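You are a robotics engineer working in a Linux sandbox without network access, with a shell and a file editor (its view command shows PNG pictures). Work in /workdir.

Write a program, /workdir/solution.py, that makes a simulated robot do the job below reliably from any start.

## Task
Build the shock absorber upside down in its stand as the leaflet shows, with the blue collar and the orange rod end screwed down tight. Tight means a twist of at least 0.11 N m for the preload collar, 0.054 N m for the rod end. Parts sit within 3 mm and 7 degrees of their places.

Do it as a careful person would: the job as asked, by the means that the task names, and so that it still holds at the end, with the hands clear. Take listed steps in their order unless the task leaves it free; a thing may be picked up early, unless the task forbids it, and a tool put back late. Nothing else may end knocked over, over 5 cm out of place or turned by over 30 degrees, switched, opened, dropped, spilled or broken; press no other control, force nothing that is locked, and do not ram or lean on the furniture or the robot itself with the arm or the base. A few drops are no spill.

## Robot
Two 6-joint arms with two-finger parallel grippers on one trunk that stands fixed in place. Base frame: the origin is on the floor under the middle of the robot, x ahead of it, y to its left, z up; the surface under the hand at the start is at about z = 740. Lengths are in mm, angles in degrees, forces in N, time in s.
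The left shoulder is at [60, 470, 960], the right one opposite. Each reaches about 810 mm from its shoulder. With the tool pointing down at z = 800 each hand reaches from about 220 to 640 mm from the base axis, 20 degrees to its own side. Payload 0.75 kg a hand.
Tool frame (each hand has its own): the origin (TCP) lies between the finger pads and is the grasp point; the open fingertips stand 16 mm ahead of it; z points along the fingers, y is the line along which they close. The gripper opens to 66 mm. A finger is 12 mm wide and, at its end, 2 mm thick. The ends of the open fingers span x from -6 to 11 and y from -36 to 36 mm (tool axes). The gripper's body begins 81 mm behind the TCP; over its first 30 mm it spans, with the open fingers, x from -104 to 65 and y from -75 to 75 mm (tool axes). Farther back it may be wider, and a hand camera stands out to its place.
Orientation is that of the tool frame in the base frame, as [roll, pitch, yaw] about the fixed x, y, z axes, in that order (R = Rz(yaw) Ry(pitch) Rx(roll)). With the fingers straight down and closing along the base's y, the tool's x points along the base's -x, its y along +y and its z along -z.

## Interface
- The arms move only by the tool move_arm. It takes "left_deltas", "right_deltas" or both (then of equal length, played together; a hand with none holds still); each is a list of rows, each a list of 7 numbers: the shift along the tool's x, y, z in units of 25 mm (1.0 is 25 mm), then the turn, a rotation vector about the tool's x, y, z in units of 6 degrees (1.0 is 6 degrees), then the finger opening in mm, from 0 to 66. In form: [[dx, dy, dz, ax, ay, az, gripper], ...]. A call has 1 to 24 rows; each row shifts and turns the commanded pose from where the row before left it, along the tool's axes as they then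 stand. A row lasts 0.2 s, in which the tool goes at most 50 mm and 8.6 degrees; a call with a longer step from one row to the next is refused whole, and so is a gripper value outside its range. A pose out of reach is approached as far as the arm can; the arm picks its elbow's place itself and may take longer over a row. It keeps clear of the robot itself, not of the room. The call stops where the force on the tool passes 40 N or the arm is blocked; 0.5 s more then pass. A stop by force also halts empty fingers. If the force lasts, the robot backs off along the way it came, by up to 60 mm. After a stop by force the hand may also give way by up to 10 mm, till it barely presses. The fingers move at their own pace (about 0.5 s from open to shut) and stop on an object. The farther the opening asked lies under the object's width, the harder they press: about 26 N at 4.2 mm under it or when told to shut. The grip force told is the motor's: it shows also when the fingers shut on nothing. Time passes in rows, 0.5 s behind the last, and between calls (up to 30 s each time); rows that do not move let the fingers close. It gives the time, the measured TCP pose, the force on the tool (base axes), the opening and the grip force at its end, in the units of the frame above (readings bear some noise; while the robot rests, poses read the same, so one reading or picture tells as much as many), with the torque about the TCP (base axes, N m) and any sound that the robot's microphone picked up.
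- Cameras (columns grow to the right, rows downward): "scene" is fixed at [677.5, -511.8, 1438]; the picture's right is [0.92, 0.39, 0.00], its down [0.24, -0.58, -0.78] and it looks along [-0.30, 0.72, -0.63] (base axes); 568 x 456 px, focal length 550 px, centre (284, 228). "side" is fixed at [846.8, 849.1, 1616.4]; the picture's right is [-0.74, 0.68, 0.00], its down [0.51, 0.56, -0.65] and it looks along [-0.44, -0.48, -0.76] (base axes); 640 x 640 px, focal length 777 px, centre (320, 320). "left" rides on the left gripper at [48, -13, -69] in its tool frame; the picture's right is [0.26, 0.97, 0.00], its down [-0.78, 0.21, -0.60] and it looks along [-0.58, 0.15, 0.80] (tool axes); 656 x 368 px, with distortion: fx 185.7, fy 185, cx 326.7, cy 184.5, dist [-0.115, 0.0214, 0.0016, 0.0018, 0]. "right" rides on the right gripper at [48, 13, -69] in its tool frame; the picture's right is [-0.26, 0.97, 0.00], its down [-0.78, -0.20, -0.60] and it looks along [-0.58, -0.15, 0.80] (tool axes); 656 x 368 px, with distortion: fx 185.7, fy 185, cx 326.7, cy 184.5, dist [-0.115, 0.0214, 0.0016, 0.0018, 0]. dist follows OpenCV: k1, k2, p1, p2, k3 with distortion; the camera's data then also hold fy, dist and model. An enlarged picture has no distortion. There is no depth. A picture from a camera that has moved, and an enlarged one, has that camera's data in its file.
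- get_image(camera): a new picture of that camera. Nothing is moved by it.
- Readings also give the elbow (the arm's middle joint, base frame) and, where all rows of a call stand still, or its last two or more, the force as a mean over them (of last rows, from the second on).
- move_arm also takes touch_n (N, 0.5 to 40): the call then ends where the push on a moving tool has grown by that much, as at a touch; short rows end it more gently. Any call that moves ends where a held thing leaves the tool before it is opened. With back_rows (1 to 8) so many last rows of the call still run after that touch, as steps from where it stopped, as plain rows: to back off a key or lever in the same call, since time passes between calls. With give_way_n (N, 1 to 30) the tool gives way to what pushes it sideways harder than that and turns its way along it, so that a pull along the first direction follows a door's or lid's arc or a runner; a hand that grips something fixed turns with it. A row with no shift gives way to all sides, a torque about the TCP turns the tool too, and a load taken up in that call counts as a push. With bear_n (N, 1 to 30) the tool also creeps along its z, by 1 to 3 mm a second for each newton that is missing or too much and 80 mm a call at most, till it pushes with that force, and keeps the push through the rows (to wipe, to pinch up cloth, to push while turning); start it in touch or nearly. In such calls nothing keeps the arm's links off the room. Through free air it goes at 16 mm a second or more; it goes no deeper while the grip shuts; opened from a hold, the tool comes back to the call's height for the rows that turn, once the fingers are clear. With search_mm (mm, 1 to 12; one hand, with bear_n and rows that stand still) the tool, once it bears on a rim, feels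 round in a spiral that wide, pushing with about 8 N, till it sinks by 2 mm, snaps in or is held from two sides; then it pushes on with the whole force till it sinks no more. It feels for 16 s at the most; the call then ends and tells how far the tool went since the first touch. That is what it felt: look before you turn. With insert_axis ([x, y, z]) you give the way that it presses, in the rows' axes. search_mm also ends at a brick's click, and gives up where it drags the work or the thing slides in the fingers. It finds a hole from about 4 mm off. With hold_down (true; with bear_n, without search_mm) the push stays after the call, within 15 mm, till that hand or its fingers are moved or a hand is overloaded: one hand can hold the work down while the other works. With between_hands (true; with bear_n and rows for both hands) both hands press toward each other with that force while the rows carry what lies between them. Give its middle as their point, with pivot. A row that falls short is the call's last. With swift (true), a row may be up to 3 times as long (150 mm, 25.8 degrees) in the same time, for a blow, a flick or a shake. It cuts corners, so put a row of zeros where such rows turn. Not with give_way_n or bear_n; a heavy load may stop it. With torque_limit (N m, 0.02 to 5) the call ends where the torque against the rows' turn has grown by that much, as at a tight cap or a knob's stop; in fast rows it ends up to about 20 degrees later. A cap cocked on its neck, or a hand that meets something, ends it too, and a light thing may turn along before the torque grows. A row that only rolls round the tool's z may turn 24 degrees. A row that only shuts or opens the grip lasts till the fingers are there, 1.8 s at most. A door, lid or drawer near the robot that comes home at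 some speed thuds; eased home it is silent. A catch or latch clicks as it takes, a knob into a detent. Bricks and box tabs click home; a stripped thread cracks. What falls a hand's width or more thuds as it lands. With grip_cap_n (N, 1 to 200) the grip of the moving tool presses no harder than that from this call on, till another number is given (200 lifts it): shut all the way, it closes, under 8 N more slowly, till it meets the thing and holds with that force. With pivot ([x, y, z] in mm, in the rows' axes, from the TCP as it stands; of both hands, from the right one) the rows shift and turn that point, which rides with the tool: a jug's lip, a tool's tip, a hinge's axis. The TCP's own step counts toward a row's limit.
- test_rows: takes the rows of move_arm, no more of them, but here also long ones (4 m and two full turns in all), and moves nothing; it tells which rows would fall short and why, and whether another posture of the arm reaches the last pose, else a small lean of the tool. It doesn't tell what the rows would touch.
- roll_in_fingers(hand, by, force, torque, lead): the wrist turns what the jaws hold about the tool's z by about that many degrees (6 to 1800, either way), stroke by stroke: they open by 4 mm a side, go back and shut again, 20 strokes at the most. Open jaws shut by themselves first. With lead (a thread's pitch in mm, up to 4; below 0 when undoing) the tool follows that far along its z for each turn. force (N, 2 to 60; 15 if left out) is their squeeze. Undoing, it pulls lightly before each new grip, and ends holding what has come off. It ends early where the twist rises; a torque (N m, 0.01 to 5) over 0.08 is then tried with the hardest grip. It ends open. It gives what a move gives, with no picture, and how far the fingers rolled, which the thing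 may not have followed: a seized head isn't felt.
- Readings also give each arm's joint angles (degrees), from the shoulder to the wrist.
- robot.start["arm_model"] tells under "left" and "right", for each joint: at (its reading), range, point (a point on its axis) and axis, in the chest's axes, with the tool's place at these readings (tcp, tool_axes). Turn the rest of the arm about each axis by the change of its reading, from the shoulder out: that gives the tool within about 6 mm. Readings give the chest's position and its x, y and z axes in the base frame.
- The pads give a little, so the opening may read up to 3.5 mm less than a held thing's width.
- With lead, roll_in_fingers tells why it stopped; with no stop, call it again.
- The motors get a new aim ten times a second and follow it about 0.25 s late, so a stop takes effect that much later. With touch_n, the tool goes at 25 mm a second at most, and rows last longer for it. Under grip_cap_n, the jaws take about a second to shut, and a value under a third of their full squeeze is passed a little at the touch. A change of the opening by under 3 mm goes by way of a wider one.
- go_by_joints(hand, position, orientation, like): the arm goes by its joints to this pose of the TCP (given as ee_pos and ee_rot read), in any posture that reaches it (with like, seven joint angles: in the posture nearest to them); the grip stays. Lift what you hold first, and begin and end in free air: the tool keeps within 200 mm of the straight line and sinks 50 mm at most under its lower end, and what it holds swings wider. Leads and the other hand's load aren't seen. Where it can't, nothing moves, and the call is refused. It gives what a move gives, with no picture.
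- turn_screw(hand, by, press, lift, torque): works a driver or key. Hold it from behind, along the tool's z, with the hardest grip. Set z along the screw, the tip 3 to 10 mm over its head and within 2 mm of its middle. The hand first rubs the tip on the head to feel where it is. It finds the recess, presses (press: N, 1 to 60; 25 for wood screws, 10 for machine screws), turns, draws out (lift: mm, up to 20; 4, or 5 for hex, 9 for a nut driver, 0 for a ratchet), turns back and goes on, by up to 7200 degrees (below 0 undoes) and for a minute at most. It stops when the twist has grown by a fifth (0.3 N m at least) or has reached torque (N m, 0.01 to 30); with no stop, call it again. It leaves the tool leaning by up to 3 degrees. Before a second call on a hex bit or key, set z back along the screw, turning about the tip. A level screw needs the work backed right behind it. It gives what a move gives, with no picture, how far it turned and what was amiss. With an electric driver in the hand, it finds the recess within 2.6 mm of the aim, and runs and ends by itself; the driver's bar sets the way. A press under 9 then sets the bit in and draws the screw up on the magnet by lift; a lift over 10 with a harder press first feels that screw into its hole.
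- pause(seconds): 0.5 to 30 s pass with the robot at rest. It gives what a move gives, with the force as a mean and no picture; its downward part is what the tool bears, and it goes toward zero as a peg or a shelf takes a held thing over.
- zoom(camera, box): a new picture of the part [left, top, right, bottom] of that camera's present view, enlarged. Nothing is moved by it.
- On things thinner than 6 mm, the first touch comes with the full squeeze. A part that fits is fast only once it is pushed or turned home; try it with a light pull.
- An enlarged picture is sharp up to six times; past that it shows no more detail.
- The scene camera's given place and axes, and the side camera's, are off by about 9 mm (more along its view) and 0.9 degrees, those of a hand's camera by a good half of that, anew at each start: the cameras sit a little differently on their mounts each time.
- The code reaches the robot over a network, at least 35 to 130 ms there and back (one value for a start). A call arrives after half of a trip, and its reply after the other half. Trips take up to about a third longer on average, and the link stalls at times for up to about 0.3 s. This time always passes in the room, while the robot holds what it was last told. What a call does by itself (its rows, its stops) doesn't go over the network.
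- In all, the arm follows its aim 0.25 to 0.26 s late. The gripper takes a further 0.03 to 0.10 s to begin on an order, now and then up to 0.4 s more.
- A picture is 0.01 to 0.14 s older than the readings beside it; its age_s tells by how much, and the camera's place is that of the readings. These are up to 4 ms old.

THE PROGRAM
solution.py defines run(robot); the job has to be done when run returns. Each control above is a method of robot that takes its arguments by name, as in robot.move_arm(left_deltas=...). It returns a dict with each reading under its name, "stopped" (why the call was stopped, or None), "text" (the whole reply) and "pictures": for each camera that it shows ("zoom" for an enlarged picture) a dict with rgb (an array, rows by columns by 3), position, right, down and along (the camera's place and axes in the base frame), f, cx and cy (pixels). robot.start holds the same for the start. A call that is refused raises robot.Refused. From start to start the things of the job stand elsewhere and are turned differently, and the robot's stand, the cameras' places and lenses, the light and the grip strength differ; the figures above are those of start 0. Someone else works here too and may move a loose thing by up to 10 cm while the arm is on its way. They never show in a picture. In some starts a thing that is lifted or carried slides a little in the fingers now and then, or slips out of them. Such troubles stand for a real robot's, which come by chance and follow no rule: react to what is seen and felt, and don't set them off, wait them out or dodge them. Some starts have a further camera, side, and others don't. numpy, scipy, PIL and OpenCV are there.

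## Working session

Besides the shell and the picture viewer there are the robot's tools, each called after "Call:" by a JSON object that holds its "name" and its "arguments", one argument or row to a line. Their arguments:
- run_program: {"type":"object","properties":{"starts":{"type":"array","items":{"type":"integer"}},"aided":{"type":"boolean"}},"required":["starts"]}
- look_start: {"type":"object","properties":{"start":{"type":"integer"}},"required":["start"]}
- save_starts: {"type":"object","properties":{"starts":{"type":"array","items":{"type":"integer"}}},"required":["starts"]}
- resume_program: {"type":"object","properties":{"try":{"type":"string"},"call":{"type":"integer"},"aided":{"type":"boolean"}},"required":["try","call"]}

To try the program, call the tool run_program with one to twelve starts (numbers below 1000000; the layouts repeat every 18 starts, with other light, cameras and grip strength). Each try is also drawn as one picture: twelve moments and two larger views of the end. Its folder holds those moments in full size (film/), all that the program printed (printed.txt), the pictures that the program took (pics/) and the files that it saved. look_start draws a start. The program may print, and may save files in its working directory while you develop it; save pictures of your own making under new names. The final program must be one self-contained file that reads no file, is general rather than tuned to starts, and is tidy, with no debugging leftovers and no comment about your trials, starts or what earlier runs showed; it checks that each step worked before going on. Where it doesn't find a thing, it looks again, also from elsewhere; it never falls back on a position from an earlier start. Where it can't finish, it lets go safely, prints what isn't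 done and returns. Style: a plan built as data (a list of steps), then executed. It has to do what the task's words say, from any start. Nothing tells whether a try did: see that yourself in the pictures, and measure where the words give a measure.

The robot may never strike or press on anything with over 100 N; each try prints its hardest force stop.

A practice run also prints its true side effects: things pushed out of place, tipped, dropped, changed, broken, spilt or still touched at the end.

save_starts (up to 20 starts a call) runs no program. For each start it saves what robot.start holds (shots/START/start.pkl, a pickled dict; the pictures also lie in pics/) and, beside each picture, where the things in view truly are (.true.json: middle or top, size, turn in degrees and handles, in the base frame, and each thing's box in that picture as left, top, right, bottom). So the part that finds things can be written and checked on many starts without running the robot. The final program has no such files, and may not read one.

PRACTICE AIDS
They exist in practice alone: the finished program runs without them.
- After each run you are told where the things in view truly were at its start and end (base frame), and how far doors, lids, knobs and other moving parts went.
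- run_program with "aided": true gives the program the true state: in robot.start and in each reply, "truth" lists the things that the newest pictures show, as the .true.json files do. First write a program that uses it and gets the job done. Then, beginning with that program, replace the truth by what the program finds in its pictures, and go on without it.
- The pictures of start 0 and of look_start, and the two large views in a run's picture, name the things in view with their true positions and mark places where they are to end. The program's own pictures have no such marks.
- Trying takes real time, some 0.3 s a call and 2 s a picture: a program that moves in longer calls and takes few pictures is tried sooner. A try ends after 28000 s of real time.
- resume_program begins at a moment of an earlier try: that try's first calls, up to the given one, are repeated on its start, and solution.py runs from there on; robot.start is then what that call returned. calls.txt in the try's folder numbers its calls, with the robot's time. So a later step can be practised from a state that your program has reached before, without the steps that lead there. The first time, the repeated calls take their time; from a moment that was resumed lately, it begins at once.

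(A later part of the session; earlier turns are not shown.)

```bash
cd /workdir; cat src/50_bench.py; cat dev/tail.py
```

```text
# ------------------------------------------------------ the bench, planning

def skin(shape, spacing):
    """Points spread over the sides and tops of a shape."""
    points = []
    for piece in (piece for piece in shape if not piece.flat):
        rings = piece.corners.reshape(2, -1, 3)
        sides = np.roll(rings, -1, 1) - rings

        def shares(length):
            return np.linspace(0, 1, int(length.max() / spacing) + 2)[:, None, None]

        lower, upper = ((ring + shares(norm(sides)) * side).reshape(-1, 3) for ring, side in zip(rings, sides))
        points += [upper + shares(norm(way)) * way for way in (lower - upper, upper.mean(0) - upper)]
    points = np.vstack([each.reshape(-1, 3) for each in points])
    points = points[np.argsort(-points[:, 2], kind="stable")]
    return points[np.unique(np.round(points / spacing), axis=0, return_index=True)[1]]


def upright(pose):
    return angle_between(axis_of(pose), Z) < 5


def levelled(pose):
    return shift([*origin(pose)[:2], TABLE]) @ turn(Z, yaw_of(pose))


def squared_up(kind, pose):
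    """A thing's pose with a slight tilt taken out, and with its own y axis level if it is round."""
    axis = axis_of(pose)
    tilt = angle_between(axis, Z)
    tilt -= wrap(tilt, 90) * (abs(wrap(tilt, 90)) < 7 or tilt < 15 and kind.height < 30 and not kind.may_lean())
    frame = turn(Z, heading(axis)) @ turn(Y, tilt)
    if len(kind.yaws) > 1:
        frame = turn(swing(axis, axis_of(frame))) @ shift(-origin(pose)) @ pose
    return shift(kind.middle(pose)) @ frame @ shift(-Z * kind.height / 2)


def hovering(poses, height):
    """Tool poses raised, and drawn aside so that the camera sees past what the fingers hold."""
    return shift(Z * height - 22 * unit(poses[..., :3, 0] * [1, 1, 0])) @ poses


def backed(poses, distance):
    return poses @ shift(-Z * distance)


def leans(kind, least, most):
    """The hand's angles to a thing's axis; on a lying body, those from which the camera sees the tab."""
    angles = dict.fromkeys(side * lean for lean in range(least, most + 1, 5) for side in (-1, 1))
    return [angle for angle in angles if kind is not BODY or angle <= HANDLING[BODY].lean]


@dataclass
class Grasp:
    """A way to take a thing: place is the thing's pose, grip the tool's pose in the thing's frame."""

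    cost: float
    arm: Arm = None
    place: np.ndarray = None
    grip: np.ndarray = None
    direct: bool = True         # whether it goes straight to its place, or is set down first


class Bench:
    """What is known to be on the bench, and the search for poses that keep clear of it."""

    CELL = 5
    ROWS, COLUMNS = np.arange(180, 680, CELL), np.arange(-480, 480, CELL)
    CELLS = grid(ROWS, COLUMNS, [TABLE])
    SKINS = {kind: skin(kind.shape[kind is HOLDER:], 15 if kind is LEAFLET else 5)
             for kind in (STAND, HOLDER, LEAFLET, *PARTS)}

    def __init__(self):
        self.places = {}
        self.last_places = {}       # kept while a thing is held or lost
        self.built = []
        self.builder = None
        self.slid = np.zeros(3)     # how far the stand has been drawn
        self.room = np.zeros(len(self.CELLS))
        self.clutter = np.zeros((0, 3))

    def note(self, kind, pose):
        """Take down a thing's pose; the stand takes along what is built in it."""
        for part in self.built if kind is STAND else ():
            self.places[part] = pose @ inverse(self.places[STAND]) @ self.places[part]
        self.places[kind] = self.last_places[kind] = pose

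    def blinds(self, *but):
        return [(kind.shape, pose) for kind, pose in self.places.items() if kind in PARTS and kind not in but]

    def over(self, kind, points, margin):
        """Which points lie over a thing, or within margin of that."""
        if kind not in self.places:
            return np.zeros(points.shape[:-1], bool)
        frame = levelled(self.places[kind])
        corners = carry(inverse(frame) @ self.places[kind], kind.corners())[:, :2]
        local = carry(inverse(frame), points)[..., :2]
        return ((local > corners.min(0) - margin) & (local < corners.max(0) + margin)).all(-1)

    def floor(self, points, margin=1.5):
        return TABLE + np.maximum(6.0 * self.over(HOLDER, points, margin), 14.0 * self.over(STAND, points, margin))

    def likely_axis(self, kind, pose):
        """Which way a part whose ends look alike points: as it last did, else up, else away from where it stood."""
        holder = self.places.get(HOLDER, np.eye(4))
        last = self.last_places.get(kind, holder)
        lies, lay = (abs(axis_of(each)[2]) < 0.5 for each in (pose, last))
        if lies == lay:
            return axis_of(last)
        way = (kind.middle(pose) - origin(last)) * [1, 1, 0]
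        return Z if lay else way if 8 < norm(way) < 70 else kind.middle(pose) - origin(holder)

    def rested(self, kind, pose):
        """A part's pose, squared up, and set on the floor under it unless it is aslant."""
        if kind.reversible and axis_of(pose) @ self.likely_axis(kind, pose) < 0:
            pose = kind.overturned(pose)
        pose = squared_up(kind, pose)
        lowest = carry(pose, kind.corners())[:, 2].min()
        floors = self.floor(kind.middle(pose) + grid((-4, 4), (-4, 4), [0]), 0)
        aslant = abs(wrap(angle_between(axis_of(pose), Z), 90)) > 1
        level = np.clip(lowest, TABLE, TABLE + 6) if aslant else floors[abs(floors - lowest).argmin()]
        return shift(Z * (level + kind.corners()[:, 2].min() * abs(axis_of(pose)[2]) - lowest)) @ pose

    def chart(self, views):
        """Map the bare bench and, with a guess at its height, whatever else lies there."""
        seen, bare, coloured = np.zeros((3, len(self.CELLS)), bool)
        for view in views:
            shown, pixels = view.shows(self.CELLS), view.project(self.CELLS)[None]
            seen |= shown
            bare |= shown & (sample(view.colour("bench"), pixels)[0] > 0.5)
            coloured |= shown & (sample(view.colour("yellow") + view.colour("blue"), pixels)[0] > 0.5)
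        known = np.any([self.over(kind, self.CELLS, 10) for kind in self.places], 0)

        def patches(cells):
            image = cells.reshape(len(self.ROWS), -1).astype(np.uint8)
            return cv2.morphologyEx(image, cv2.MORPH_OPEN, np.ones((3, 3), np.uint8))

        self.room = self.CELL * cv2.distanceTransform(1 - patches(~bare & ~known), cv2.DIST_L2, 5).ravel()
        clutter = patches(seen & ~bare & ~known)
        clutter[1::2] = clutter[:, 1::2] = 0
        clutter = clutter.ravel() > 0
        self.clutter = np.vstack([self.CELLS[clutter] + 12 * Z, self.CELLS[clutter & ~coloured] + 42 * Z])

    def clearance(self, arm, angles, opening, points, load=()):
        """How near the hand, its load (pieces in the tool's frame) and the arm come to points, up to 40 mm."""
        pieces = gripper(opening) + list(load)
        normals = np.vstack([piece.normals for piece in pieces])
        offsets = np.concatenate([piece.offsets + 4 * (piece.middle[2] < -70) for piece in pieces])
        high = points[points[:, 2] > TABLE + 100]
        result = []
        for elbow, pose in zip(*arm.linkage.joints(angles)):
            local = (points - origin(pose)) @ pose[:3, :3]
            local = local[(local[:, 2] < (100 if load else 40)) & (norm(local[:, :2]) < 150)]
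            nearest = (local @ normals.T - offsets).reshape(-1, 6).max(1).min(initial=40)
            wrist = carry(pose, -Z * arm.linkage.tool)
            for a, b, radius in ((arm.linkage.shoulder, elbow, 45), (elbow, wrist, 35)):
                along = np.clip((high - a) @ (b - a) / norm(b - a) ** 2, 0, 1)
                nearest = (norm(high - a - np.outer(along, b - a)) - radius).min(initial=nearest)
            result.append(nearest)
        return np.array(result)

    def solids(self, *but):
        return np.vstack([np.zeros((0, 3))] + [carry(pose, self.SKINS[kind])
                                               for kind, pose in self.places.items() if kind not in but])

    def cost(self, arm, poses, opening, *but):
        """How awkward and how tight tool poses are; infinite where they are impossible."""
        angles = arm.linkage.angles(poses.reshape(-1, 4, 4))
        corners = np.vstack([piece.corners for piece in gripper(opening)])
        placed = carry(poses.reshape(-1, 4, 4), corners)
        above = placed[..., 2] - self.floor(placed) - np.where(corners[:, 2] > 0, 0, 6)
        cost = arm.strain(angles) + np.where(above.min(1) > -0.7, 2 * ramp(above.min(1), 1.2, -0.7), np.inf)
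        cost += sum(1.5 * ((placed[..., 2] - self.floor(placed, margin)).min(1) < -1) for margin in (4, 7))
        leaflet = self.solids(*(kind for kind in self.places if kind is not LEAFLET))
        for points, least, ample, weight in ((leaflet, 4, 35, 4), (self.solids(LEAFLET, *but), 0.3, 9, 4),
                                             (self.clutter, -np.inf, 14, 8)):
            possible = np.isfinite(cost)
            if possible.any():
                clear = self.clearance(arm, angles[possible], opening, points)
                cost[possible] += np.where(clear > least, weight * ramp(clear, ample, max(least, -6)) ** 2, np.inf)
        return cost.reshape(poses.shape[:-2])

    def route(self, arm, goal):
        """Joint angles that lead to a pose: directly where there is room, else straight up and over the top."""
        load = []
        if arm.load:
            load = [slab(0, arm.load.height, 2 * arm.load.radius, 2 * arm.load.radius, at=arm.load_pose)]
        corners = np.vstack([piece.corners for piece in gripper(arm.gap) + load])
        points = np.vstack([self.solids(), self.clutter + 20 * Z])

        def through(poses, fineness):
            stops = arm.linkage.angles(np.array(poses))
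            rows = (abs(np.diff(stops, axis=0)) @ [0.3, 0.3, 0.2, 0.15, 0.15, 0.15] * fineness).astype(int) + 1
            return np.vstack([np.linspace(a, b, n + 1)[1:] for a, b, n in zip(stops, stops[1:], rows)])

        def shortfall(poses):
            """How much room is lacking on a way; less is asked for near its ends."""
            path = through(poses[:1] + poses, 3)
            tools = arm.linkage.pose(path)
            clear = np.min([self.clearance(arm, path, arm.gap, points, load), arm.trunk_gap(path) + 20,
                            carry(tools, corners)[..., 2].min(1) - TABLE - 6], 0)
            wanted = [max(2, clear[end] - 2) + 0.15 * norm(origin(tools - tools[end])) for end in (0, -1)]
            return (np.minimum(np.min(wanted, 0), 22) - clear).max()

        rise, routes = [arm.pose], []
        for height in np.arange(min(origin(arm.pose)[2], origin(goal)[2]), 1130, 30):
            if height > origin(arm.pose)[2]:
                rise.append(arm.raised(arm.pose, height))
            rest = [arm.raised(goal, height), goal] if height > origin(goal)[2] else [goal]
            routes.append((shortfall(rise[-1:] + rest), through(rise + rest, 1)))
            if routes[-1][0] <= 0:
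                break
        lacking, path = min(routes, key=lambda route: route[0])
        if lacking > 18:
            arm.snags.append(goal)
            raise Trouble(f"there is no free way for the {arm.hand} arm")
        return path

    def seated(self, kind):
        """The pose that a part has in its place."""
        if kind is BODY or BODY not in self.built:
            return self.places[STAND] @ shift(Z * HANDLING[kind].level)
        return self.places[BODY] @ shift(Z * (HANDLING[kind].level - HANDLING[BODY].level))

    def way_in(self, kind):
        """How far over its place a part meets the slot or the tip of the shaft."""
        return (STAND.height if kind is BODY else HANDLING[BODY].level + BODY.height) - HANDLING[kind].level

    def mounting_costs(self, arm, kind, grips):
        """The turns in which a part can go to its place, and the cost of each with each grip."""
        handling = HANDLING[kind]
        targets = self.seated(kind) @ turn(Z, np.arange(0, 360, 180 if kind is BODY else 15))
        down = shift(Z * handling.thread) @ targets[:, None] @ grips
        entry = shift(Z * (self.way_in(kind) + 10)) @ targets[:, None] @ grips
        stages = [down, entry, hovering(entry, 8)]
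        if kind is ROD_END:
            stages = [arm.reaching(stage) for stage in stages + [down @ turn(Z, angle) for angle in (30, 60, 90)]]
        return targets, np.max([self.cost(arm, stage, handling.opening(), kind) for stage in stages], 0)

    def bare_spots(self, arm, kind):
        """Up to four (point, cost) where an arm could leave a part for the builder."""
        usable = (self.room >= 20) & (self.builder.distance(self.CELLS) < 572) & (self.CELLS[:, 0] > 255)
        cells, room = self.CELLS[usable], self.room[usable]
        for margin in range(60, 15, -10):
            for other in (other for other in self.places if other is not kind):
                taken = self.over(other, cells, margin + (60 if other is LEAFLET else -5 if other is HOLDER else 5))
                room = np.where(taken, np.minimum(room, margin - 10), room)
        away = norm(cells - origin(self.last_places[kind]))
        costs = (6 * ramp(room, 55, 10) ** 2 + 2 * ramp(self.builder.distance(cells), 520, 572) ** 2
                 + 4 * ramp(arm.distance(cells), 540, 720) + 2 * ramp(cells[:, 0], 290, 255)
                 + 2 * ramp(away, 40, 20) + away / 200)
        costs[room < 20] = np.inf
        spots = []
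        while len(spots) < 4 and np.isfinite(costs).any():
            spots.append((cells[costs.argmin()], costs.min()))
            costs[norm(cells - spots[-1][0]) < 50] = np.inf
        if not spots:
            raise Trouble(f"there is no room to set the {kind.name} down")
        return spots

    def resting_costs(self, arm, kind, grips, yaw_step=30):
        """Poses for a part on the bare bench, and the cost of each with each grip.

        They are upright if the grip allows; else the part lies so that the next grip gets it further.
        """
        handling, lean, across = HANDLING[kind], angle_between(axis_of(grips[0]), -Z), grips[0, :3, 1]
        stands = lean < 70
        tilts = np.arange(-handling.rights, handling.rights + 1, 10) if stands else (-90, 90) if lean < 150 else (180,)
        yaws = np.arange(0, 360, yaw_step) - heading(across)
        ways = list(product(self.bare_spots(arm, kind), yaws, np.radians(tilts)))
        targets = np.array([shift(spot + Z * (kind.radius * abs(np.sin(tilt)) + kind.height * abs(np.cos(tilt)) / 2))
                            @ turn(Z, yaw) @ turn(across, np.degrees(tilt)) @ shift(-Z * kind.height / 2)
                            for (spot, _), yaw, tilt in ways])
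        extra = np.array([cost + 14 * abs(tilt) * stands for (_, cost), _, tilt in ways])
        if stands:
            later = targets[len(tilts) // 2::len(tilts), None] @ handling.grips(0)[::6 if handling.is_round() else 1]
            extra += np.minimum(self.cost(self.builder, later, handling.opening(), kind).min(1), 6).repeat(len(tilts))
        else:
            next_lean = 55 if lean < 150 else 140
            later = np.vstack([handling.grips(each, 2) for each in leans(kind, next_lean, next_lean)])
            later = targets[:, None] @ later[abs(later[:, :3, 1] @ across) > 0.99]
            extra += self.cost(self.builder, later, handling.opening(), kind).min(1)
        down = targets[:, None] @ grips
        above = arm.strain(arm.linkage.angles(hovering(down, 50)))
        return targets, np.maximum(self.cost(arm, down, handling.opening(), kind), above) + extra[:, None]

    def unloading_costs(self, arm):
        """Poses for the held part on the bare bench, just as it hangs from an upright hand, and their costs."""
        hangs = max(18, carry(arm.load_pose, arm.load.corners())[:, 2].max())
        tools = np.vstack([shift(spot + Z * hangs) @ turn(Z, np.arange(0, 360, 30)) @ DOWN
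                           for spot, _ in self.bare_spots(arm, arm.load)])
        return tools @ arm.load_pose, self.cost(arm, tools[:, None], HANDLING[arm.load].opening(), arm.load)

    def grasp(self, arm, kind, placing_costs, least_lean, most_lean):
        """The cheapest way for an arm to take a thing, counting what it then costs to put it down."""
        handling, place = HANDLING[kind], squared_up(kind, self.places[kind])
        best = Grasp(np.inf)
        for lean, shallower in product(leans(kind, least_lean, most_lean), (0, 2, 4)):
            extra = (wrap(lean, 90 if least_lean else 360) / 18) ** 2 + 0.6 * shallower
            if extra >= best.cost:
                continue
            grips = handling.grips(lean, shallower)
            tools = place @ grips
            stages = (tools, backed(tools, 25), backed(tools, 90), shift(Z * 35) @ tools)
            costs = np.max([self.cost(arm, stage, handling.opening(), kind) for stage in stages], 0)
            costs += extra + (np.degrees(tools[:, 2, 1]) / 7) ** 2 + (handling.width(grips) - handling.widths[1]) / 2
            if costs.min() < best.cost:
                keyed = kind is BODY and placing_costs == self.mounting_costs
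                costs += placing_costs(arm, kind, grips if keyed else grips[:1])[1].min(0)
            if costs.min() < best.cost:
                best = Grasp(costs.min(), arm, place, grips[costs.argmin()])
        return best

    def rolling_costs(self, kind, place):
        """The builder's upright grips on a threaded part, from its first tool roll to its last, and their costs."""
        tool = shift(carry(place, Z * HANDLING[kind].hold) + Z * PAD_Z) @ turn(Z, yaw_of(place)) @ DOWN
        tool = self.builder.reaching(tool)
        roll = self.builder.linkage.angles(tool)[5] - self.builder.offsets[5]
        tools = tool @ turn(Z, np.arange(np.ceil(-16.2 - roll / 10), 17 - roll / 10) * 10)
        costs = self.cost(self.builder, tools, HANDLING[kind].opening(), STAND, *PARTS)
        return tools, costs + angle_between(axis_of(tool), -Z)

    def stroke(self, kind):
        """The tool's pose at the start of a long, free stroke on a part on the shock, and the stroke's angle."""
        tools, costs = self.rolling_costs(kind, self.places[kind])
        sides = np.round(abs(wrap(yaw_of(tools) - yaw_of(self.places[kind]), 180)) / 10)
        extra = np.select([sides == 0, sides == 9], [0, 2], np.inf) if kind is ROD_END else 0 * sides
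        cost, first, last = min((costs[first:last + 1].max() + extra[first] + 100 / (last - first), first, last)
                                for last in range(len(tools)) for first in range(last - 2))
        if not np.isfinite(cost):
            raise Trouble(f"there is no room to turn the {kind.name}")
        return tools[first], 10 * (last - first)

    def viewpoints(self):
        """Up to three poses from which the builder can look down on the shock, the handiest first."""
        arm = self.builder
        poses = hovering(self.rolling_costs(ROD_END, self.seated(ROD_END))[0], 30)
        poses = np.array([arm.raised(pose, 0) for pose in poses])
        rolls = arm.linkage.angles(poses)[:, 5]
        costs = self.cost(arm, poses, 66, STAND, *PARTS) + abs(rolls - arm.angles[5]) / 100
        chosen = []
        while len(chosen) < 3 and np.isfinite(costs).any():
            chosen.append(poses[costs.argmin()])
            costs[abs(rolls - rolls[costs.argmin()]) < 45] = np.inf
        return chosen

    def stand_shift(self):
        """The shift of the stand, if any, that gives the builder room and reach to screw; 36 mm in all at most."""
        stand = self.places[STAND]
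        others = np.vstack([self.solids(STAND), self.clutter, carry(self.places[HOLDER], skin(HOLDER.shape, 10))])
        others = others[others[:, 2] < TABLE + 20]

        def cost(way):
            place = shift(way) @ stand
            room = norm(np.maximum(abs(carry(inverse(place), others)[:, :2]) - [44, 32], 0)).min() - 4
            rolling = [np.minimum(self.rolling_costs(kind, place @ shift(Z * HANDLING[kind].level))[1], 10).mean()
                       for kind in (COLLAR, ROD_END)]
            return sum(rolling) + (3.5 + 6 * ramp(room, 10, 0) if way.any() else 0)

        ways = [np.zeros(3)]
        if cost(ways[0]) > 3.5:
            ways += list(carry(turn(Z, np.arange(0, 360, 15)), X * 36) - self.slid)
        return min(ways, key=cost)




# ======================= development only =======================
import pickle, time, traceback
np.set_printoptions(precision=1, suppress=True, linewidth=220)
cv2.setNumThreads(1)
class Log:
    def __init__(s, robot):
        s.r = robot; s.start = robot.start; s.Refused = robot.Refused; s.truth = {}; s.age = {}; s.log = []; s.ev = []; s.log.append(('start', {}, s.slim(robot.start))); s.t = 0
    def slim(s, r):
        for t in r.get('truth', []): s.truth[t['name']] = t; s.age[t['name']] = len(s.log)
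        r = {k: v for k, v in r.items()}; r['real'] = time.time(); r['text'] = r['text'][:1800]
        r['pictures'] = {c: {k: (cv2.imencode('.jpg', v[..., ::-1], [1, 96, cv2.IMWRITE_JPEG_SAMPLING_FACTOR, cv2.IMWRITE_JPEG_SAMPLING_FACTOR_444])[1] if k == 'rgb' else v) for k, v in p.items()} for c, p in r.get('pictures', {}).items()}; return r
    def __getattr__(s, n):
        def f(**k):
            if time.time() - T0 > LIMIT or len(TROUBLES) > MOST: raise SystemError('dev limit')
            r = getattr(s.r, n)(**k); s.log.append((n, k, s.slim(r))); s.t = r.get('time_s', s.t)
            x = [l for l in r['text'].split('\n') if n != 'zoom' and l and not l.startswith(('left_', 'right_', 'chest', 'time_s', 'left joints', 'right joints', 'truth', 'head pan', 'stops so far'))]
            if x: say('   !!', ' / '.join(x)[:260])
            return r
        return f
def say(*a): print(f'{len(LOG.log)-1:4d}', *a)
TN = {'stand': 'shock stand', 'holder': 'shock parts holder'}
def versus(kind, pose):
    if pose is None: return 'none'
    t = LOG.truth.get(TN.get(kind.name, kind.name)); m = kind.middle(pose)
    s = f'{m} y{yaw_of(pose):.1f} t{angle_between(axis_of(pose), Z):.1f}'
    return s + (f" | err {m - t['centre']} y{t['yaw']:.0f} t{t['tilt']}{'' if LOG.age[t['name']] >= len(LOG.log)-2 else ' (old)'}" if t else '')
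DEPTH = [0]
_spot, _refine, _view = spot, refine, Arm.view
def spot(view, kind, *a):
    DEPTH[0] += 1; r = _spot(view, kind, *a); DEPTH[0] -= 1; return r
def refine(view, kind, *a, **k):
    r = _refine(view, kind, *a, **k)
    if not DEPTH[0]:
        say(f'      see {kind.name} {r[0]:.2f}', versus(kind, r[1]))
        LOG.ev.append(dict(call=view.call, kind=kind.name, merit=r[0], pose=r[1], camera=view.camera, args=a, kw=k, blinds=[(next((K.name for K in (STAND, *PARTS) if K.shape is sh), view.gap), P) for sh, P in view.blinds]))
    return r
def view_(self, box):
    v = _view(self, box); v.call = len(LOG.log) - 1; v.gap = self.gap; LOG.log[-1][2]['camera'] = v.camera; LOG.log[-1][2]['tool'] = self.pose; return v
Arm.view = view_
def trace(cls, name, after, before=None):
    f = getattr(cls, name)
    def g(self, *a, **k):
        if before: say(before(self, *a))
        r = f(self, *a, **k); x = after and after(self, r, *a)
        if x: say(x)
        return r
    setattr(cls, name, g)
TR = []
def _l(s, r, point, line, height, *a):
    x = f'      lower to {height:.1f} {r} ' + ' '.join(f'({p[0]:.1f},{p[1]:.1f},{p[2] + origin(line)[2] - height:.1f}|{F:.0f})' for P, F in TR for p in [carry(inverse(line) @ P, point)]); return x
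_lower, _settle = Arm.lower, Arm.settle
def lower_(s, *a): TR.clear(); r = _lower(s, *a); say(_l(s, r, *a)); return r
def settle_(s, goal, point, *a):
    TR.clear(); TR.append((s.pose, 0)); _settle(s, goal, point, *a); say('      settle', *[carry(P, point) - carry(goal, point) for P, F in TR], f'ang {angle_between(axis_of(goal), axis_of(s.pose)):.1f} F{TR[-1][1]:.0f}')
Arm.lower, Arm.settle = lower_, settle_
def _s(s, r, *a):
    e = LOG.log[-1][2]; TR.append((s.pose, e[s.hand + '_contact_force'][2])); e['qc'] = s.command; e['q'] = s.reading
trace(Arm, '_send', _s)
trace(Arm, 'grip', lambda s, r, o: f'      grip {s.hand} {o:.0f} -> {s.gap}' if o == 0 else '')
TW = []
trace(Arm, 'roll', lambda s, r, *a: TW.append(f'{s.angles[5]:.0f}:{s.twist:.2f}/{s.push:.0f}' + ('S' if r else '')))
def rel(kind):
    T = LOG.truth
    return f"rel {wrap(T[kind.name]['yaw'] - T['shock body']['yaw'])} z {T[kind.name]['centre'][2]} stand {T['shock stand']['yaw']}" if T else ''
trace(Job, 'leave', None, lambda s, a: f'    leave {a.load.name} ' + rel(a.load))
def _w(s, r, arm, h, *a): kind = COLLAR if h is HANDLING[COLLAR] else ROD_END; x = f'    wind {r} {s.turned[kind]:.0f} {rel(kind)} gap {arm.gap} ' + ' '.join(TW); TW.clear(); return x
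trace(Job, 'pull_tight', _w)
trace(Job, 'choose_grasp', lambda s, g, k: f'    grasp {k.name} {g.cost:.1f} ' + (f'{g.arm.hand} direct={g.direct} lean {angle_between(axis_of(g.grip), -Z):.0f} q {g.arm.linkage.angles(g.place @ g.grip).round()}' if g.arm else ''))
trace(Job, 'recognise', lambda s, r, k, v: f'    recognise {k.name} {r} ' + versus(k, s.places.get(k)))
trace(Job, 'examine_shaft', lambda s, r, a: f'      shaft tip off {carry(inverse(s.bench.seated(BODY)) @ s.places[BODY], Z * 115)} ' + versus(BODY, s.places[BODY]))
trace(Job, 'examine_load', lambda s, r, a: f'      in hand {carry(a.load_pose, Z * HANDLING[a.load].hold)} axis {np.degrees(axis_of(a.load_pose)[:2])} gap {a.gap}')
trace(Job, 'travel', lambda s, r, a, g: f'    travel {a.hand} {origin(g).round()} err {origin(a.pose) - origin(g)} q {a.angles.round()}')
for _n in ('set_down', 'insert'): trace(Job, _n, None, lambda s, a, _n=_n: f'  {_n} {a.load.name}')
_perform, _run = perform, run
def perform(robot, job, step):
    say(f'STEP {step.what}  t={LOG.t:.0f} real={time.time() - T0:.0f} cpu={time.process_time():.0f} slid={job.bench.slid}')
    if step.what == 'put the preload collar on' and layout_of() in FORCE:
        job.bench.note(COLLAR, COLLAR.overturned(job.places[COLLAR])); say('   !! FAKE FLIP')
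    if step.what == 'put the spring seat on' and layout_of() in FORCE2:
        object.__setattr__(SEAT, 'reversible', True); job.bench.note(SEAT, SEAT.overturned(job.places[SEAT])); say('   !! FAKE FLIP')
    r = _perform(robot, job, step)
    if step.action.__name__ == 'calibrate': say('offsets', *[(a.offsets * 10).round() / 10 for a in job.arms])
    return r and step.what != STOP_AFTER and not (layout_of() in FORCE and step.what.startswith('screw the pre'))
def run(robot):
    global LOG, T0
    LOG = Log(robot); T0 = time.time()
    try: _run(LOG)
    except Exception: print(traceback.format_exc())
    finally: pickle.dump(LOG.log, open('log.pkl', 'wb')); pickle.dump(LOG.ev, open('ev.pkl', 'wb'))
_print = print
def print(*a):
    _print(*a, file=open('trace.txt', 'a'))
    if not str(a[0])[:4].strip().isdigit(): _print(*a); TROUBLES.append(a)
STANDS = {0: [352.0, 237.0], 1: [459.0, 65.0], 2: [482.0, 187.0], 3: [375.0, 115.0], 4: [447.0, 132.0], 5: [487.0, 139.0], 6: [393.0, 208.0], 7: [467.0, 225.0], 8: [436.0, 225.0], 9: [502.0, 119.0], 10: [425.0, 242.0], 11: [363.0, 130.0], 12: [455.0, 183.0], 13: [465.0, 11.0], 14: [341.0, 84.0], 15: [413.0, 109.0], 16: [381.0, 127.0], 17: [346.0, 226.0]}
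_move = Arm.move
def move_(arm, goal, step=25.0):
    if arm.load and step == 10 and 'truth' in LOG.start:
        t = next((t for l in LOG.log for t in l[2].get('truth', []) if t['name'] == 'shock stand'))
        layout = min(STANDS, key=lambda k: norm(np.array(STANDS[k]) - t['centre'][:2]))
        if arm.load in FAKE.get(layout, []):
            FAKE[layout].remove(arm.load); a = 1.7 * layout + len(FAKE[layout]); side = (6 + 6 * (arm.load is BODY)) * np.array([np.cos(a), np.sin(a), -.5])
            _move(arm, shift(side) @ goal @ turn(Y, 7), 10); say('   !! FAKE DROP', arm.load.name, origin(arm.pose))
            arm.grip(arm.gap + 6); _move(arm, shift(Z * 45) @ arm.pose); arm.grip(0); raise Trouble('fake drop')
    _move(arm, goal, step)
Arm.move = move_
trace(Arm, 'trim', lambda s, r, d: f'      trim {s.hand} {d:.1f}')
trace(Arm, 'drag', lambda s, r, w: f'      drag {w} to {origin(s.pose)}', lambda s, w: f'      drag from {origin(s.pose)}')
def layout_of():
    t = next((t for l in LOG.log for t in l[2].get('truth', []) if t['name'] == 'shock stand'), None)
    return t and min(STANDS, key=lambda k: norm(np.array(STANDS[k]) - t['centre'][:2]))
_sd = Job.set_down
def sd_(s, arm):
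    k = arm.load; _sd(s, arm)
    if k is SEAT and SEAT.reversible and upright(s.places[SEAT]): object.__setattr__(SEAT, 'reversible', False); say('   !! FAKE OVER')
Job.set_down = sd_
FORCE = (6, 12, 15); FORCE2 = (7, 9)
FAKE = {}
TROUBLES = []; LIMIT = 4500; MOST = 8
```

```bash
cd /workdir; cat src/40_arm.py; sed -n 95,226p src/10_shapes.py
```

```text
class Arm:
    """One arm: its calibration, its camera, and its motion through the play of its soft joints."""

    PLAY = np.array([0.15, 0.72, 0.38, 0.13, 0.17, 0.15])
    REACH = 597                 # from shoulder to wrist, with the elbow still a little bent
    HULL = np.vstack([np.linspace(*piece.corners[piece.edges.T], 6).reshape(-1, 3) for piece in gripper(45)])

    def __init__(self, robot, hand):
        self.robot, self.hand = robot, hand
        self.linkage = Linkage(robot.start, hand)
        self.side = np.sign(self.linkage.shoulder[1])
        self.lens = robot.start["pictures"][hand]
        self.told_mount = self.mount = inverse(read_pose(robot.start, hand)) @ camera_pose(self.lens)
        self.offsets = np.zeros(6)
        self.opening = 66.0
        self.load, self.load_pose = None, None
        self.snags = []         # tool poses that have given trouble
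        self._read(robot.start)
        self.command, self.play = self.reading, np.zeros(6)

    def _read(self, reply):
        pose = read_pose(reply, self.hand)
        self.reading = self.linkage.angles(pose)
        self.gap = reply[self.hand + "_finger_gap"]
        self.push = reply[self.hand + "_contact_force"][2]
        self.twist = -float(np.dot(reply[self.hand + "_ft_torque"], axis_of(pose)))

    @property
    def angles(self):
        return self.reading + self.offsets

    @property
    def pose(self):
        return self.linkage.pose(self.angles)

    def trim(self, rise):
        """Correct the calibration, the tool being so much higher than it was thought to be."""
        self.offsets = self.offsets + self.linkage.angles(shift(Z * rise) @ self.pose) - self.angles

    def distance(self, points):
        """How far points lie from the shoulder, seen from above."""
        return norm((points - self.linkage.shoulder)[..., :2])

    def trunk_gap(self, angles):
        """How far the hand stays from the zone round the robot's own platform, which it will not enter."""
        hull = carry(self.linkage.pose(angles - self.offsets), self.HULL)
        return np.maximum(hull[..., 0] - 188, hull[..., 2] - 848).min(-1)

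    def strain(self, angles):
        """How awkward postures are; infinite for those that the arm cannot take."""
        q, poses = angles - self.offsets, self.linkage.pose(angles)
        spare = np.minimum(q - self.linkage.low, self.linkage.high - q).min(-1)
        _, _, elbow, forearm, wrist, roll = np.moveaxis(q, -1, 0)
        cost = 3 * ramp(elbow, 45, 22) ** 2 + 3 * ramp(wrist, 40, 15) ** 2 + (forearm / 50) ** 2 + (roll / 150) ** 2
        cost += 3 * ramp(spare, 6, 2)
        for snag in self.snags:
            cost += 4 * (norm(origin(poses - snag)) < 50) * (norm(rotation_vector(poses @ inverse(snag))) < 25)
        return np.where((spare > 2) & (elbow > 15) & (wrist > 15) & (self.trunk_gap(angles) > 0), cost, np.inf)

    def stretch(self, poses):
        """The way from the shoulder to the wrist for tool poses."""
        return carry(poses, -Z * self.linkage.tool) - self.linkage.shoulder

    def raised(self, pose, height):
        """A pose lifted to a height, and drawn in as far as the arm's reach demands."""
        pose = shift(Z * max(0, height - origin(pose)[2])) @ pose
        stretch = self.stretch(pose)
        excess = norm(stretch[:2]) - np.sqrt(self.REACH ** 2 - stretch[2] ** 2)
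        return shift(-unit(stretch * [1, 1, 0]) * max(0, excess)) @ pose

    def reaching(self, poses):
        """Upright tool poses, leant about the pads by the few degrees that the arm's reach may demand."""
        stretch = self.stretch(poses)
        lean = np.clip(np.degrees((norm(stretch) - self.REACH) / self.linkage.tool), 0, 6)
        return turned_about(poses, carry(poses, Z * PAD_Z), unit(np.cross(stretch, Z)) * lean[..., None])

    def _send(self, commands, **options):
        """Play joint commands as rows. Gives the reason if the arm did not get to their end."""
        poses = self.linkage.pose(np.vstack([self.command, commands]))
        steps = inverse(poses[:-1]) @ poses[1:]
        rows = np.c_[origin(steps) / 25, rotation_vector(steps) / 6, np.full(len(steps), self.opening)].round(7)
        lag = self.command - self.reading
        for first in range(0, len(rows), 24):
            reply = self.robot.move_arm(**{self.hand + "_deltas": rows[first:first + 24].tolist()}, **options)
            self._read(reply)
            self.command = commands[min(first + 24, len(rows)) - 1]
            behind = norm(origin(self.linkage.pose(self.command) - read_pose(reply, self.hand)))
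            if reply["stopped"] or "out of reach" in reply["text"] or behind > 45:
                self.command, self.play = self.reading, np.zeros(6)
                return reply["stopped"] or "it fell short"
        self.play = self.play + self.command - self.reading - lag
        return None

    def follow(self, path):
        """Move through joint angles, leading each joint by its play."""
        path = np.clip(path, self.linkage.low + self.offsets + 1, self.linkage.high + self.offsets - 1)
        start, last, play, commands = self.angles, self.angles, self.play, []
        for angles in path:
            moving = abs(angles - last) > 0.04
            play = np.where(moving, np.sign(angles - last) * self.PLAY, play)
            last = np.where(moving, angles, last)
            commands.append(self.command + angles - start + play - self.play)
        stopped = self._send(commands + commands[-1:] * 2)
        if stopped:
            if self.holds() or not self.load:
                self.snags.append(self.linkage.pose(path[-1]))
            raise Trouble(f"the {self.hand} arm was stopped: {stopped}")
        short = abs(path[-1] - start)[:5].max() < 3
        self.play = np.clip(play + short * (path[-1] - self.angles), -self.PLAY, self.PLAY)

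    def move(self, goal, step=25.0):
        """Move the tool straight to a pose."""
        start = self.pose
        rows = max(norm(origin(goal) - origin(start)) / step, norm(rotation_vector(goal @ inverse(start))) / 6)
        self.follow(self.linkage.angles(between(start, goal, np.linspace(0, 1, int(rows) + 2)[1:])))

    def rise(self, height, step=8.0):
        """Go straight up to a height; where the reach ends, lean a little and then draw in."""
        start = self.pose
        lifts = np.linspace(0, max(0, height - origin(start)[2]), int(abs(height - origin(start)[2]) / step) + 2)[1:]
        self.follow(self.linkage.angles(np.array([self.raised(self.reaching(shift(Z * lift) @ start), 0)
                                                  for lift in lifts])))

    def nudge(self, point, sideways, down=0.0):
        """Shift a point of the tool a little, sideways by the joints with least play. Gives how high it is left."""
        angles = self.linkage.angles(shift(-down * Z) @ self.pose)
        fine = np.eye(6)[[0, 4]]
        rates = (carry(self.linkage.pose(angles + 0.1 * fine), point) - carry(self.linkage.pose(angles), point)) * 10
        angles = angles + np.clip(np.linalg.solve(rates[:, :2].T, sideways[:2]), -1.5, 1.5) @ fine
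        self.follow(np.linspace(self.angles, angles, 3 + int(abs(down) / 4))[1:])
        return (carry(self.pose, point) - carry(self.linkage.pose(angles), point))[2]

    def settle(self, goal, point, tolerance=1.0):
        """Correct until a point of the tool is where the pose goal has it."""
        for _ in range(8):
            error = carry(goal, point) - carry(self.pose, point)
            if self.push > 6.5:     # the fingertips have met what lies under them
                goal = shift(Z * max(0, 1.3 - error[2])) @ goal
                self.ease()
                self.move(goal, 4)
            elif abs(error[2]) > 1.2 * tolerance or norm(error[:2]) > 3 * tolerance:
                self.move(goal, 4)
            elif norm(error[:2]) > tolerance:
                self.nudge(point, error)
            else:
                return

    def lower(self, point, line, height, step, tolerance):
        """Lower a point of the tool along the z axis of the pose line. Gives whether it got to the height."""
        pressed, waited = 0.0, 0
        for _ in range(60):
            here = carry(self.pose, point)
            error = origin(line) + axis_of(line) * (here - origin(line))[2] / axis_of(line)[2] - here
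            aside = norm(error) > tolerance and waited < (5 if pressed < 2 else 2)
            stalled = pressed > np.interp(self.push, [7, 8, 13], [8, 2, 0.5])
            if stalled or (here[2] < height + 0.5 and not aside):
                break
            waited = waited + 1 if aside else 0
            down = 0.0 if aside else np.clip(here[2] - height, 1.2, step)
            pressed = max(0.0, pressed + self.nudge(point, error * (norm(error) > 0.4 * tolerance), down) - 0.1 * down)
        reached = carry(self.pose, point)[2] < height + 1.5
        self.ease()
        return reached

    def ease(self):
        """Take back the push that has built up while the tool was held up."""
        play = self.play
        self.bear(min(self.push, 2))
        self.play = play

    def drag(self, way):
        """Pull what the fingers hold along the bench, then take the strain off the arm."""
        goal, lag, play = shift(way) @ self.pose, self.command - self.reading, self.play
        for _ in range(6):
            if origin(goal - self.pose) @ unit(way) > 6:
                self.move(between(self.pose, goal, [0.7])[0], 4)
        self._send([self.reading + lag])
        self.play = play

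    def bear(self, force):
        """Rest the tool on what is under it with so many N; each mm of aim adds about one."""
        for _ in range(4):
            missing = np.clip(force - self.push, -12, 8)
            if abs(missing) < 2:
                break
            self._send([self.linkage.angles(shift(-missing * Z) @ self.linkage.pose(self.command))])

    def roll(self, angle, rate, **options):
        """Turn the tool about its own axis, by rate degrees a row."""
        shares = np.linspace(0, 1, int(abs(angle) / rate) + 2)[1:]
        return self._send(self.command + np.outer(shares, np.eye(6)[5] * angle), **options)

    def grip(self, opening):
        self.opening = float(np.clip(opening, 0, 66))
        self._send([self.command])

    def pinch(self, width):
        """Shut the fingers on a thing so wide, and anew if it has cocked between them."""
        self.grip(0)
        for _ in range(2):
            if self.gap > width - 0.75:
                self.grip(self.gap + 5)
                self.grip(0)

    def holds(self):
        """Whether the shut fingers stand as wide as their load is."""
        return self.load is not None and -3.8 < self.gap - HANDLING[self.load].width(inverse(self.load_pose)) < 1.2

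    def blinds(self):
        return [(self.load.shape, self.pose @ self.load_pose)] if self.load else []

    def release(self, room=20.0):
        self.load = self.load_pose = None
        self.grip(self.gap + room)

    def view(self, box):
        picture = self.robot.zoom(camera=self.hand, box=[int(edge) for edge in box])["pictures"]["zoom"]
        return View(picture, self.pose @ self.mount, [(fingers(self.gap), self.pose)])

    def find_mount(self):
        """Find the camera's true pose on the hand from the outlines of the fingers."""
        sights = []
        for opening in (24, 45, 66):
            self.grip(opening)
            view = self.view((207, 90, 447, 230))
            view.camera, view.blinds = np.eye(4), []
            sights.append((view, fingers(self.gap)))
        shifts = grid(range(-18, 19, 3), range(-18, 19, 3), range(-27, 28, 3))
        told = inverse(self.told_mount)
        likeness = sum(view.likeness(shape, told, shifts) for view, shape in sights)
        tools = [fit(sights, guess, np.array([8, 8, 8, 0.7, 0.7, 0.7]), guess, 3)
                 for guess in shift(shifts[np.argsort(-likeness)[:8]]) @ told]
        sure, tool = ranked((np.mean([view.agreement(shape, tool) for view, shape in sights]), tool)
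                            for tool in tools)[0]
        self.mount = inverse(tool)
        return sure > 0.75

    def look(self, points, margin):
        """A view that takes in these points and so many mm around them."""
        around = (np.reshape(points, (-1, 1, 3)) + margin * np.vstack([np.eye(3), -np.eye(3)])).reshape(-1, 3)
        local = carry(inverse(self.pose @ self.mount), around)
        flat = local[:, :2] / np.maximum(local[:, 2:], 0.4 * norm(local)[:, None])
        squared = (flat ** 2).sum(1, keepdims=True)
        bent = flat * (1 + self.lens["dist"][0] * squared + self.lens["dist"][1] * squared ** 2)
        pixels = bent * self.lens["f"] + [self.lens["cx"], self.lens["cy"]]
        size = np.array(self.lens["rgb"].shape[1::-1])
        low, high = np.clip([pixels.min(0), pixels.max(0)], 0, size)
        half = np.clip((high - low) / 2, 55, 170)
        middle = np.clip((low + high) / 2, half, size - half)
        return self.view(np.r_[middle - half, middle + half])


def calibrate(sightings):
    """Set the arms' joint offsets from sightings (arm, kind, tool pose, seen pose) of things flat on the bench."""
    arms = list(dict.fromkeys(sighting[0] for sighting in sightings))
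    records = [(arm, kind, arm.linkage.angles(tool) - arm.offsets, inverse(tool) @ seen)
               for arm, kind, tool, seen in sightings]

    def residuals(x, scale):
        offsets = dict(zip(arms, x.reshape(-1, 6)))
        misfits = [x / 2.5]
        for landmark in dict.fromkeys(record[1] for record in records):
            poses = np.array([arm.linkage.pose(reading + offsets[arm]) @ local
                              for arm, kind, reading, local in records if kind is landmark])
            free = np.c_[origin(poses)[:, :2], 2 * wrap(yaw_of(poses) - yaw_of(poses[0]), 180)]
            known = np.c_[(origin(poses)[:, 2] - TABLE) / 2, 1.5 * np.degrees(axis_of(poses)[:, :2])]
            misfits.append(2 * scale * softened(np.c_[free - free.mean(0), known], scale).ravel())
        return np.concatenate(misfits)

    x = np.concatenate([arm.offsets for arm in arms])
    for scale in (30, 4, 1):
        x = least_squares(residuals, x, args=(scale,), max_nfev=15).x
    for arm, offsets in zip(arms, x.reshape(-1, 6)):
        arm.offsets = offsets


def gripper(gap):
    """The whole hand, in the tool's frame: fingers, their roots, rail, motor, camera and wrist."""
    roots = [slab(-75, -45, 66, 30, at=shift(Y * side * (gap / 2 + 20))) for side in (-1, 1)]
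    return fingers(gap) + roots + [slab(-100, -75, 74, 154), slab(-138, -90, 76, 54, at=shift(X * -68)),
                                   slab(-100, -55, 36, 64, at=shift(X * 48)), slab(-225, -100, 70, 70)]


@dataclass(frozen=True, eq=False)
class Kind:
    """A thing of the job. Its origin is the middle of its foot, z is up when it is in its place."""

    name: str
    shape: list
    radius: float
    height: float
    colour: str                 # the patch by which it is spotted: colour, middle and radius
    patch: tuple
    patch_radius: float
    contrast: float = 0.9       # the likeness to expect of it
    yaws: tuple = (0,)          # the ways to try it standing
    lying: tuple = ()           # the ways to try it lying
    reversible: bool = False    # whether both ends look alike
    rolls: tuple = (0,)         # the sides on which it may lie

    def corners(self):
        return np.vstack([piece.corners for piece in self.shape])

    def middle(self, pose):
        return carry(pose, Z * self.height / 2)

    def overturned(self, pose):
        return pose @ shift(Z * self.height) @ DOWN

    def may_lean(self):
        """Whether it is flat enough to rest aslant on an edge."""
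        return self.height < self.radius < 20

    def attitudes(self, aslant=False):
        """The ways in which it may rest on the plane z = 0, with its middle over the origin."""
        poses = [turn(Z, yaw) for yaw in self.yaws]
        poses += [turn(Z, yaw) @ turn(X, 90) @ turn(Z, roll) for yaw, roll in product(self.lying, self.rolls)]
        if aslant and self.may_lean():
            poses += [turn(Z, yaw) @ turn(X, 22) for yaw in range(0, 360, 45)] + [FLIP]
        return [shift(-np.r_[self.middle(pose)[:2], carry(pose, self.corners())[:, 2].min()]) @ pose
                for pose in poses]


FLIP, DOWN = turn(X, 180), turn(Y, 180)
PAGE = shift(Y * -94) @ turn(X, 62)

STAND = Kind("stand", [slab(1.5, 12.8, 95.7, 71.8, "dark", 8), slab(12.8, 12.8, 95.7, 71.8, None, 8),
                       slab(14, 30, 30.9, 24.9, "blue"), slab(30, 30, 30.9, 24.9)],
             57, 30, "blue", (0, 0, 22), 14, 0.45, tuple(range(0, 180, 10)))
HOLDER = Kind("holder", [slab(0, 6, 176, 116, "grey", 2), slab(6, 21, 25.7, 19.5, at=shift([-50, 32.2, 0])),
                         drum(6, 14.8, 9.5, at=shift([8.4, 32.2, 0])), drum(6, 12, 1.5, at=shift([56.4, -30, 0]))],
              105, 21, "red", (-50, 32.2, 26), 10, 0.06, tuple(range(0, 360, 4)))
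LEAFLET = Kind("leaflet", [slab(-3, 0, 420, 297, at=PAGE @ shift(Y * 154)),
                           slab(0.2, 0.2, 92.4, 70.6, "dark", 8, PAGE @ shift([99.8, 42.6, 0])),
                           slab(0.3, 0.3, 15.7, 8.7, "orange", 0, PAGE @ shift([99.8, 42.6, 0]))],
               230, 265, "orange", carry(PAGE, [99.8, 42.6, 0]), 7, 0.4, tuple(range(-150, -20, 10)))
TAB = [slab(0.5, 15, 14, 7.8, "red")] + [hole(3.95, 2.75, shift(Z * 5.6) @ turn(X, side)) for side in (-90, 90)]
DAMPER = [drum(15, 24.4, 12, "red"), drum(24.4, 65.6, 10.05), cone(65.6, 70.7, 10.05, 6.55), hole(70.7, 6.55),
          drum(70.7, 113.6, 2), cone(113.6, 115, 2, 0.7)]
BODY = Kind("shock body", TAB + DAMPER, 12, 115, "red", (0, 0, 18), 10, 0.45, (0, 90), tuple(range(0, 360, 15)))
COLLAR = Kind("preload collar", [drum(0.1, 8.9, 15.95, "blue"), hole(8.9, 10.4), hole(-0.1, 10.4, FLIP)],
              16, 9, "blue", (0, 0, 5), 18, 0.7, (0,), tuple(range(0, 180, 30)), True)
BUMP_STOP = Kind("bump stop", [drum(0.7, 9.8, 7.03, "cream"), hole(9.8, 7.03), hole(10, 2.3),
                               hole(-0.7, 7.03, FLIP), hole(-0.5, 2.3, FLIP)],
                 7, 10.5, "cream", (0, 0, 5), 7, 0.6, (0,), tuple(range(0, 180, 30)), True)
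SPRING = Kind("coil spring", [drum(0.85, 63.15, 12.7, "yellow"), hole(63.15, 11.1), hole(-0.85, 11.1, FLIP)],
              13, 64, "yellow", (0, 0, 34), 18, 0.55, (0,), tuple(range(0, 180, 15)), True)
SEAT = Kind("spring seat", [drum(0, 4, 9.1, "dark"), drum(4, 11.5, 14.4, "dark"), hole(11.5, 14.4), hole(11.8, 2.9),
                            hole(0, 9.1, FLIP), hole(0, 2.8, FLIP)],
            14.4, 12, "dark", (0, 0, 7), 14, 0.35, (0,), tuple(range(0, 360, 30)))
ROD_END = Kind("rod end", [drum(0, 8.5, 6, "orange"),
                           tag([(8.5, 5.8), (15, 7.8), (21, 7.9), (24, 7.05), (26.6, 4.9)], 7.7, "orange"),
                           hole(3.85, 3.4, shift(Z * 18.4) @ turn(X, 90)),
                           hole(3.85, 3.4, shift(Z * 18.4) @ turn(X, -90))],
               8, 26.6, "orange", (0, 0, 15), 9, 0.5, tuple(range(0, 180, 30)), tuple(range(0, 360, 30)),
               rolls=(0, 90))
PARTS = (BODY, COLLAR, BUMP_STOP, SPRING, SEAT, ROD_END)


@dataclass(frozen=True)
class Handling:
    """How a thing is gripped and where it goes."""

    widths: tuple               # across its x and y where it is gripped
    hold: float                 # height over its foot at which the pads take it
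    level: float                # height of its foot over the bench when it is in its place
    caught: float               # height over its place below which it can no longer fall off
    lean: int                   # how far the hand may lean while it puts the thing there
    rights: float = 0.0         # the tilt from which it safely rights itself when set down
    pad_x: float = 3.0          # where across the pads its axis goes
    thread: float = 0.0         # length of its thread
    pitch: float = 0.0
    twist: float = 0.0          # N m with which it is pulled tight, well over what the task asks
    press: float = 0.0          # N with which the stand is held down meanwhile

    def is_round(self):
        return self.widths[0] == self.widths[1]

    def grips(self, lean, shallower=0.0):
        """The tool's poses in the thing's frame, from each side on which it can be gripped."""
        sides = np.arange(0, 360, 15 if self.is_round() else 90)
        return shift(Z * self.hold) @ turn(Z, sides) @ turn(Y, lean) @ DOWN @ shift(-self.pad() - Z * shallower)

    def winding(self):
        """The angle by which it has to be screwed."""
        return 360 * self.thread / self.pitch

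    def pad(self):
        return np.array([self.pad_x, 0, PAD_Z])

    def opening(self):
        return max(self.widths) + 14

    def width(self, grip):
        return np.where(abs(grip[..., 0, 1]) > 0.7, *self.widths)


HANDLING = {
    STAND: Handling((32, 26), 23, 0, 0, 20),
    BODY: Handling((20, 20), 50, 15, 5, 35),
    COLLAR: Handling((32, 32), 5.5, 40.8, 34, 20, 30, pad_x=2.0, thread=3, pitch=1, twist=0.25, press=15),
    BUMP_STOP: Handling((14, 14), 6, 86.3, 36, 20, 20),
    SPRING: Handling((26, 26), 48, 49.5, 25, 20),
    SEAT: Handling((29, 29), 7, 109.3, 13, 20, 30),
    ROD_END: Handling((16, 8), 16.5, 122.5, 5.5, 0, 10, pad_x=0.5, thread=3, pitch=0.5, twist=0.14, press=7),
}
```

```bash
cd /workdir/dev; cat ed.py; cat t156.py; cat build.py
```

```text
def sub(f,*pairs):
    import glob
    f=glob.glob('/workdir/src/'+f+'*')[0] if '/' not in f else f
    s=open(f).read()
    for a,b in pairs:
        assert a in s,(f,a);s=s.replace(a,b)
    open(f,'w').write(s)
def block(f,start,end,new):
    import glob
    f=glob.glob('/workdir/src/'+f+'*')[0]
    s=open(f).read();a=s.index(start);b=s.index(end,a+1) if end else len(s)
    open(f,'w').write(s[:a]+new+s[b:])
from scene import *
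L=pickle.load(open('/workdir/runs/034_start156/log.pkl','rb'))
print([(i,t['centre']) for i,l in enumerate(L) for t in l[2].get('truth',[]) if t['name']=='leaflet' and 60<i<250][-6:])
J,B,A=scene(12);a=A[0];pts=carry(B.places[LEAFLET],B.SKINS[LEAFLET])
for c in range(121,241):
    n,k,r=L[c]
    if 'left_deltas' in k:
        q=r['q'];e,P=a.linkage.joints(q[None]);cl=B.clearance(a,q[None],45,pts)[0]
        if cl<40: print(c,q.round(),origin(P)[0].round(),'elbow',e[0].round(),'wrist',carry(P[0],-Z*a.linkage.tool).round(),round(cl),r['left_contact_force'])
print(carry(B.places[LEAFLET],LEAFLET.shape[0].corners[:4]).round())
import glob,sys
s=''.join(open(f).read() for f in sorted(glob.glob('/workdir/src/*.py')))
if len(sys.argv)<2 or sys.argv[1]!='final': s+=open('/workdir/dev/tail.py').read()+f"STOP_AFTER={sys.argv[1] if len(sys.argv)>1 else ''!r}\n"
compile(s,'s','exec');open('/workdir/solution.py','w').write(s);print(len(s.split('\n')),'lines')
```

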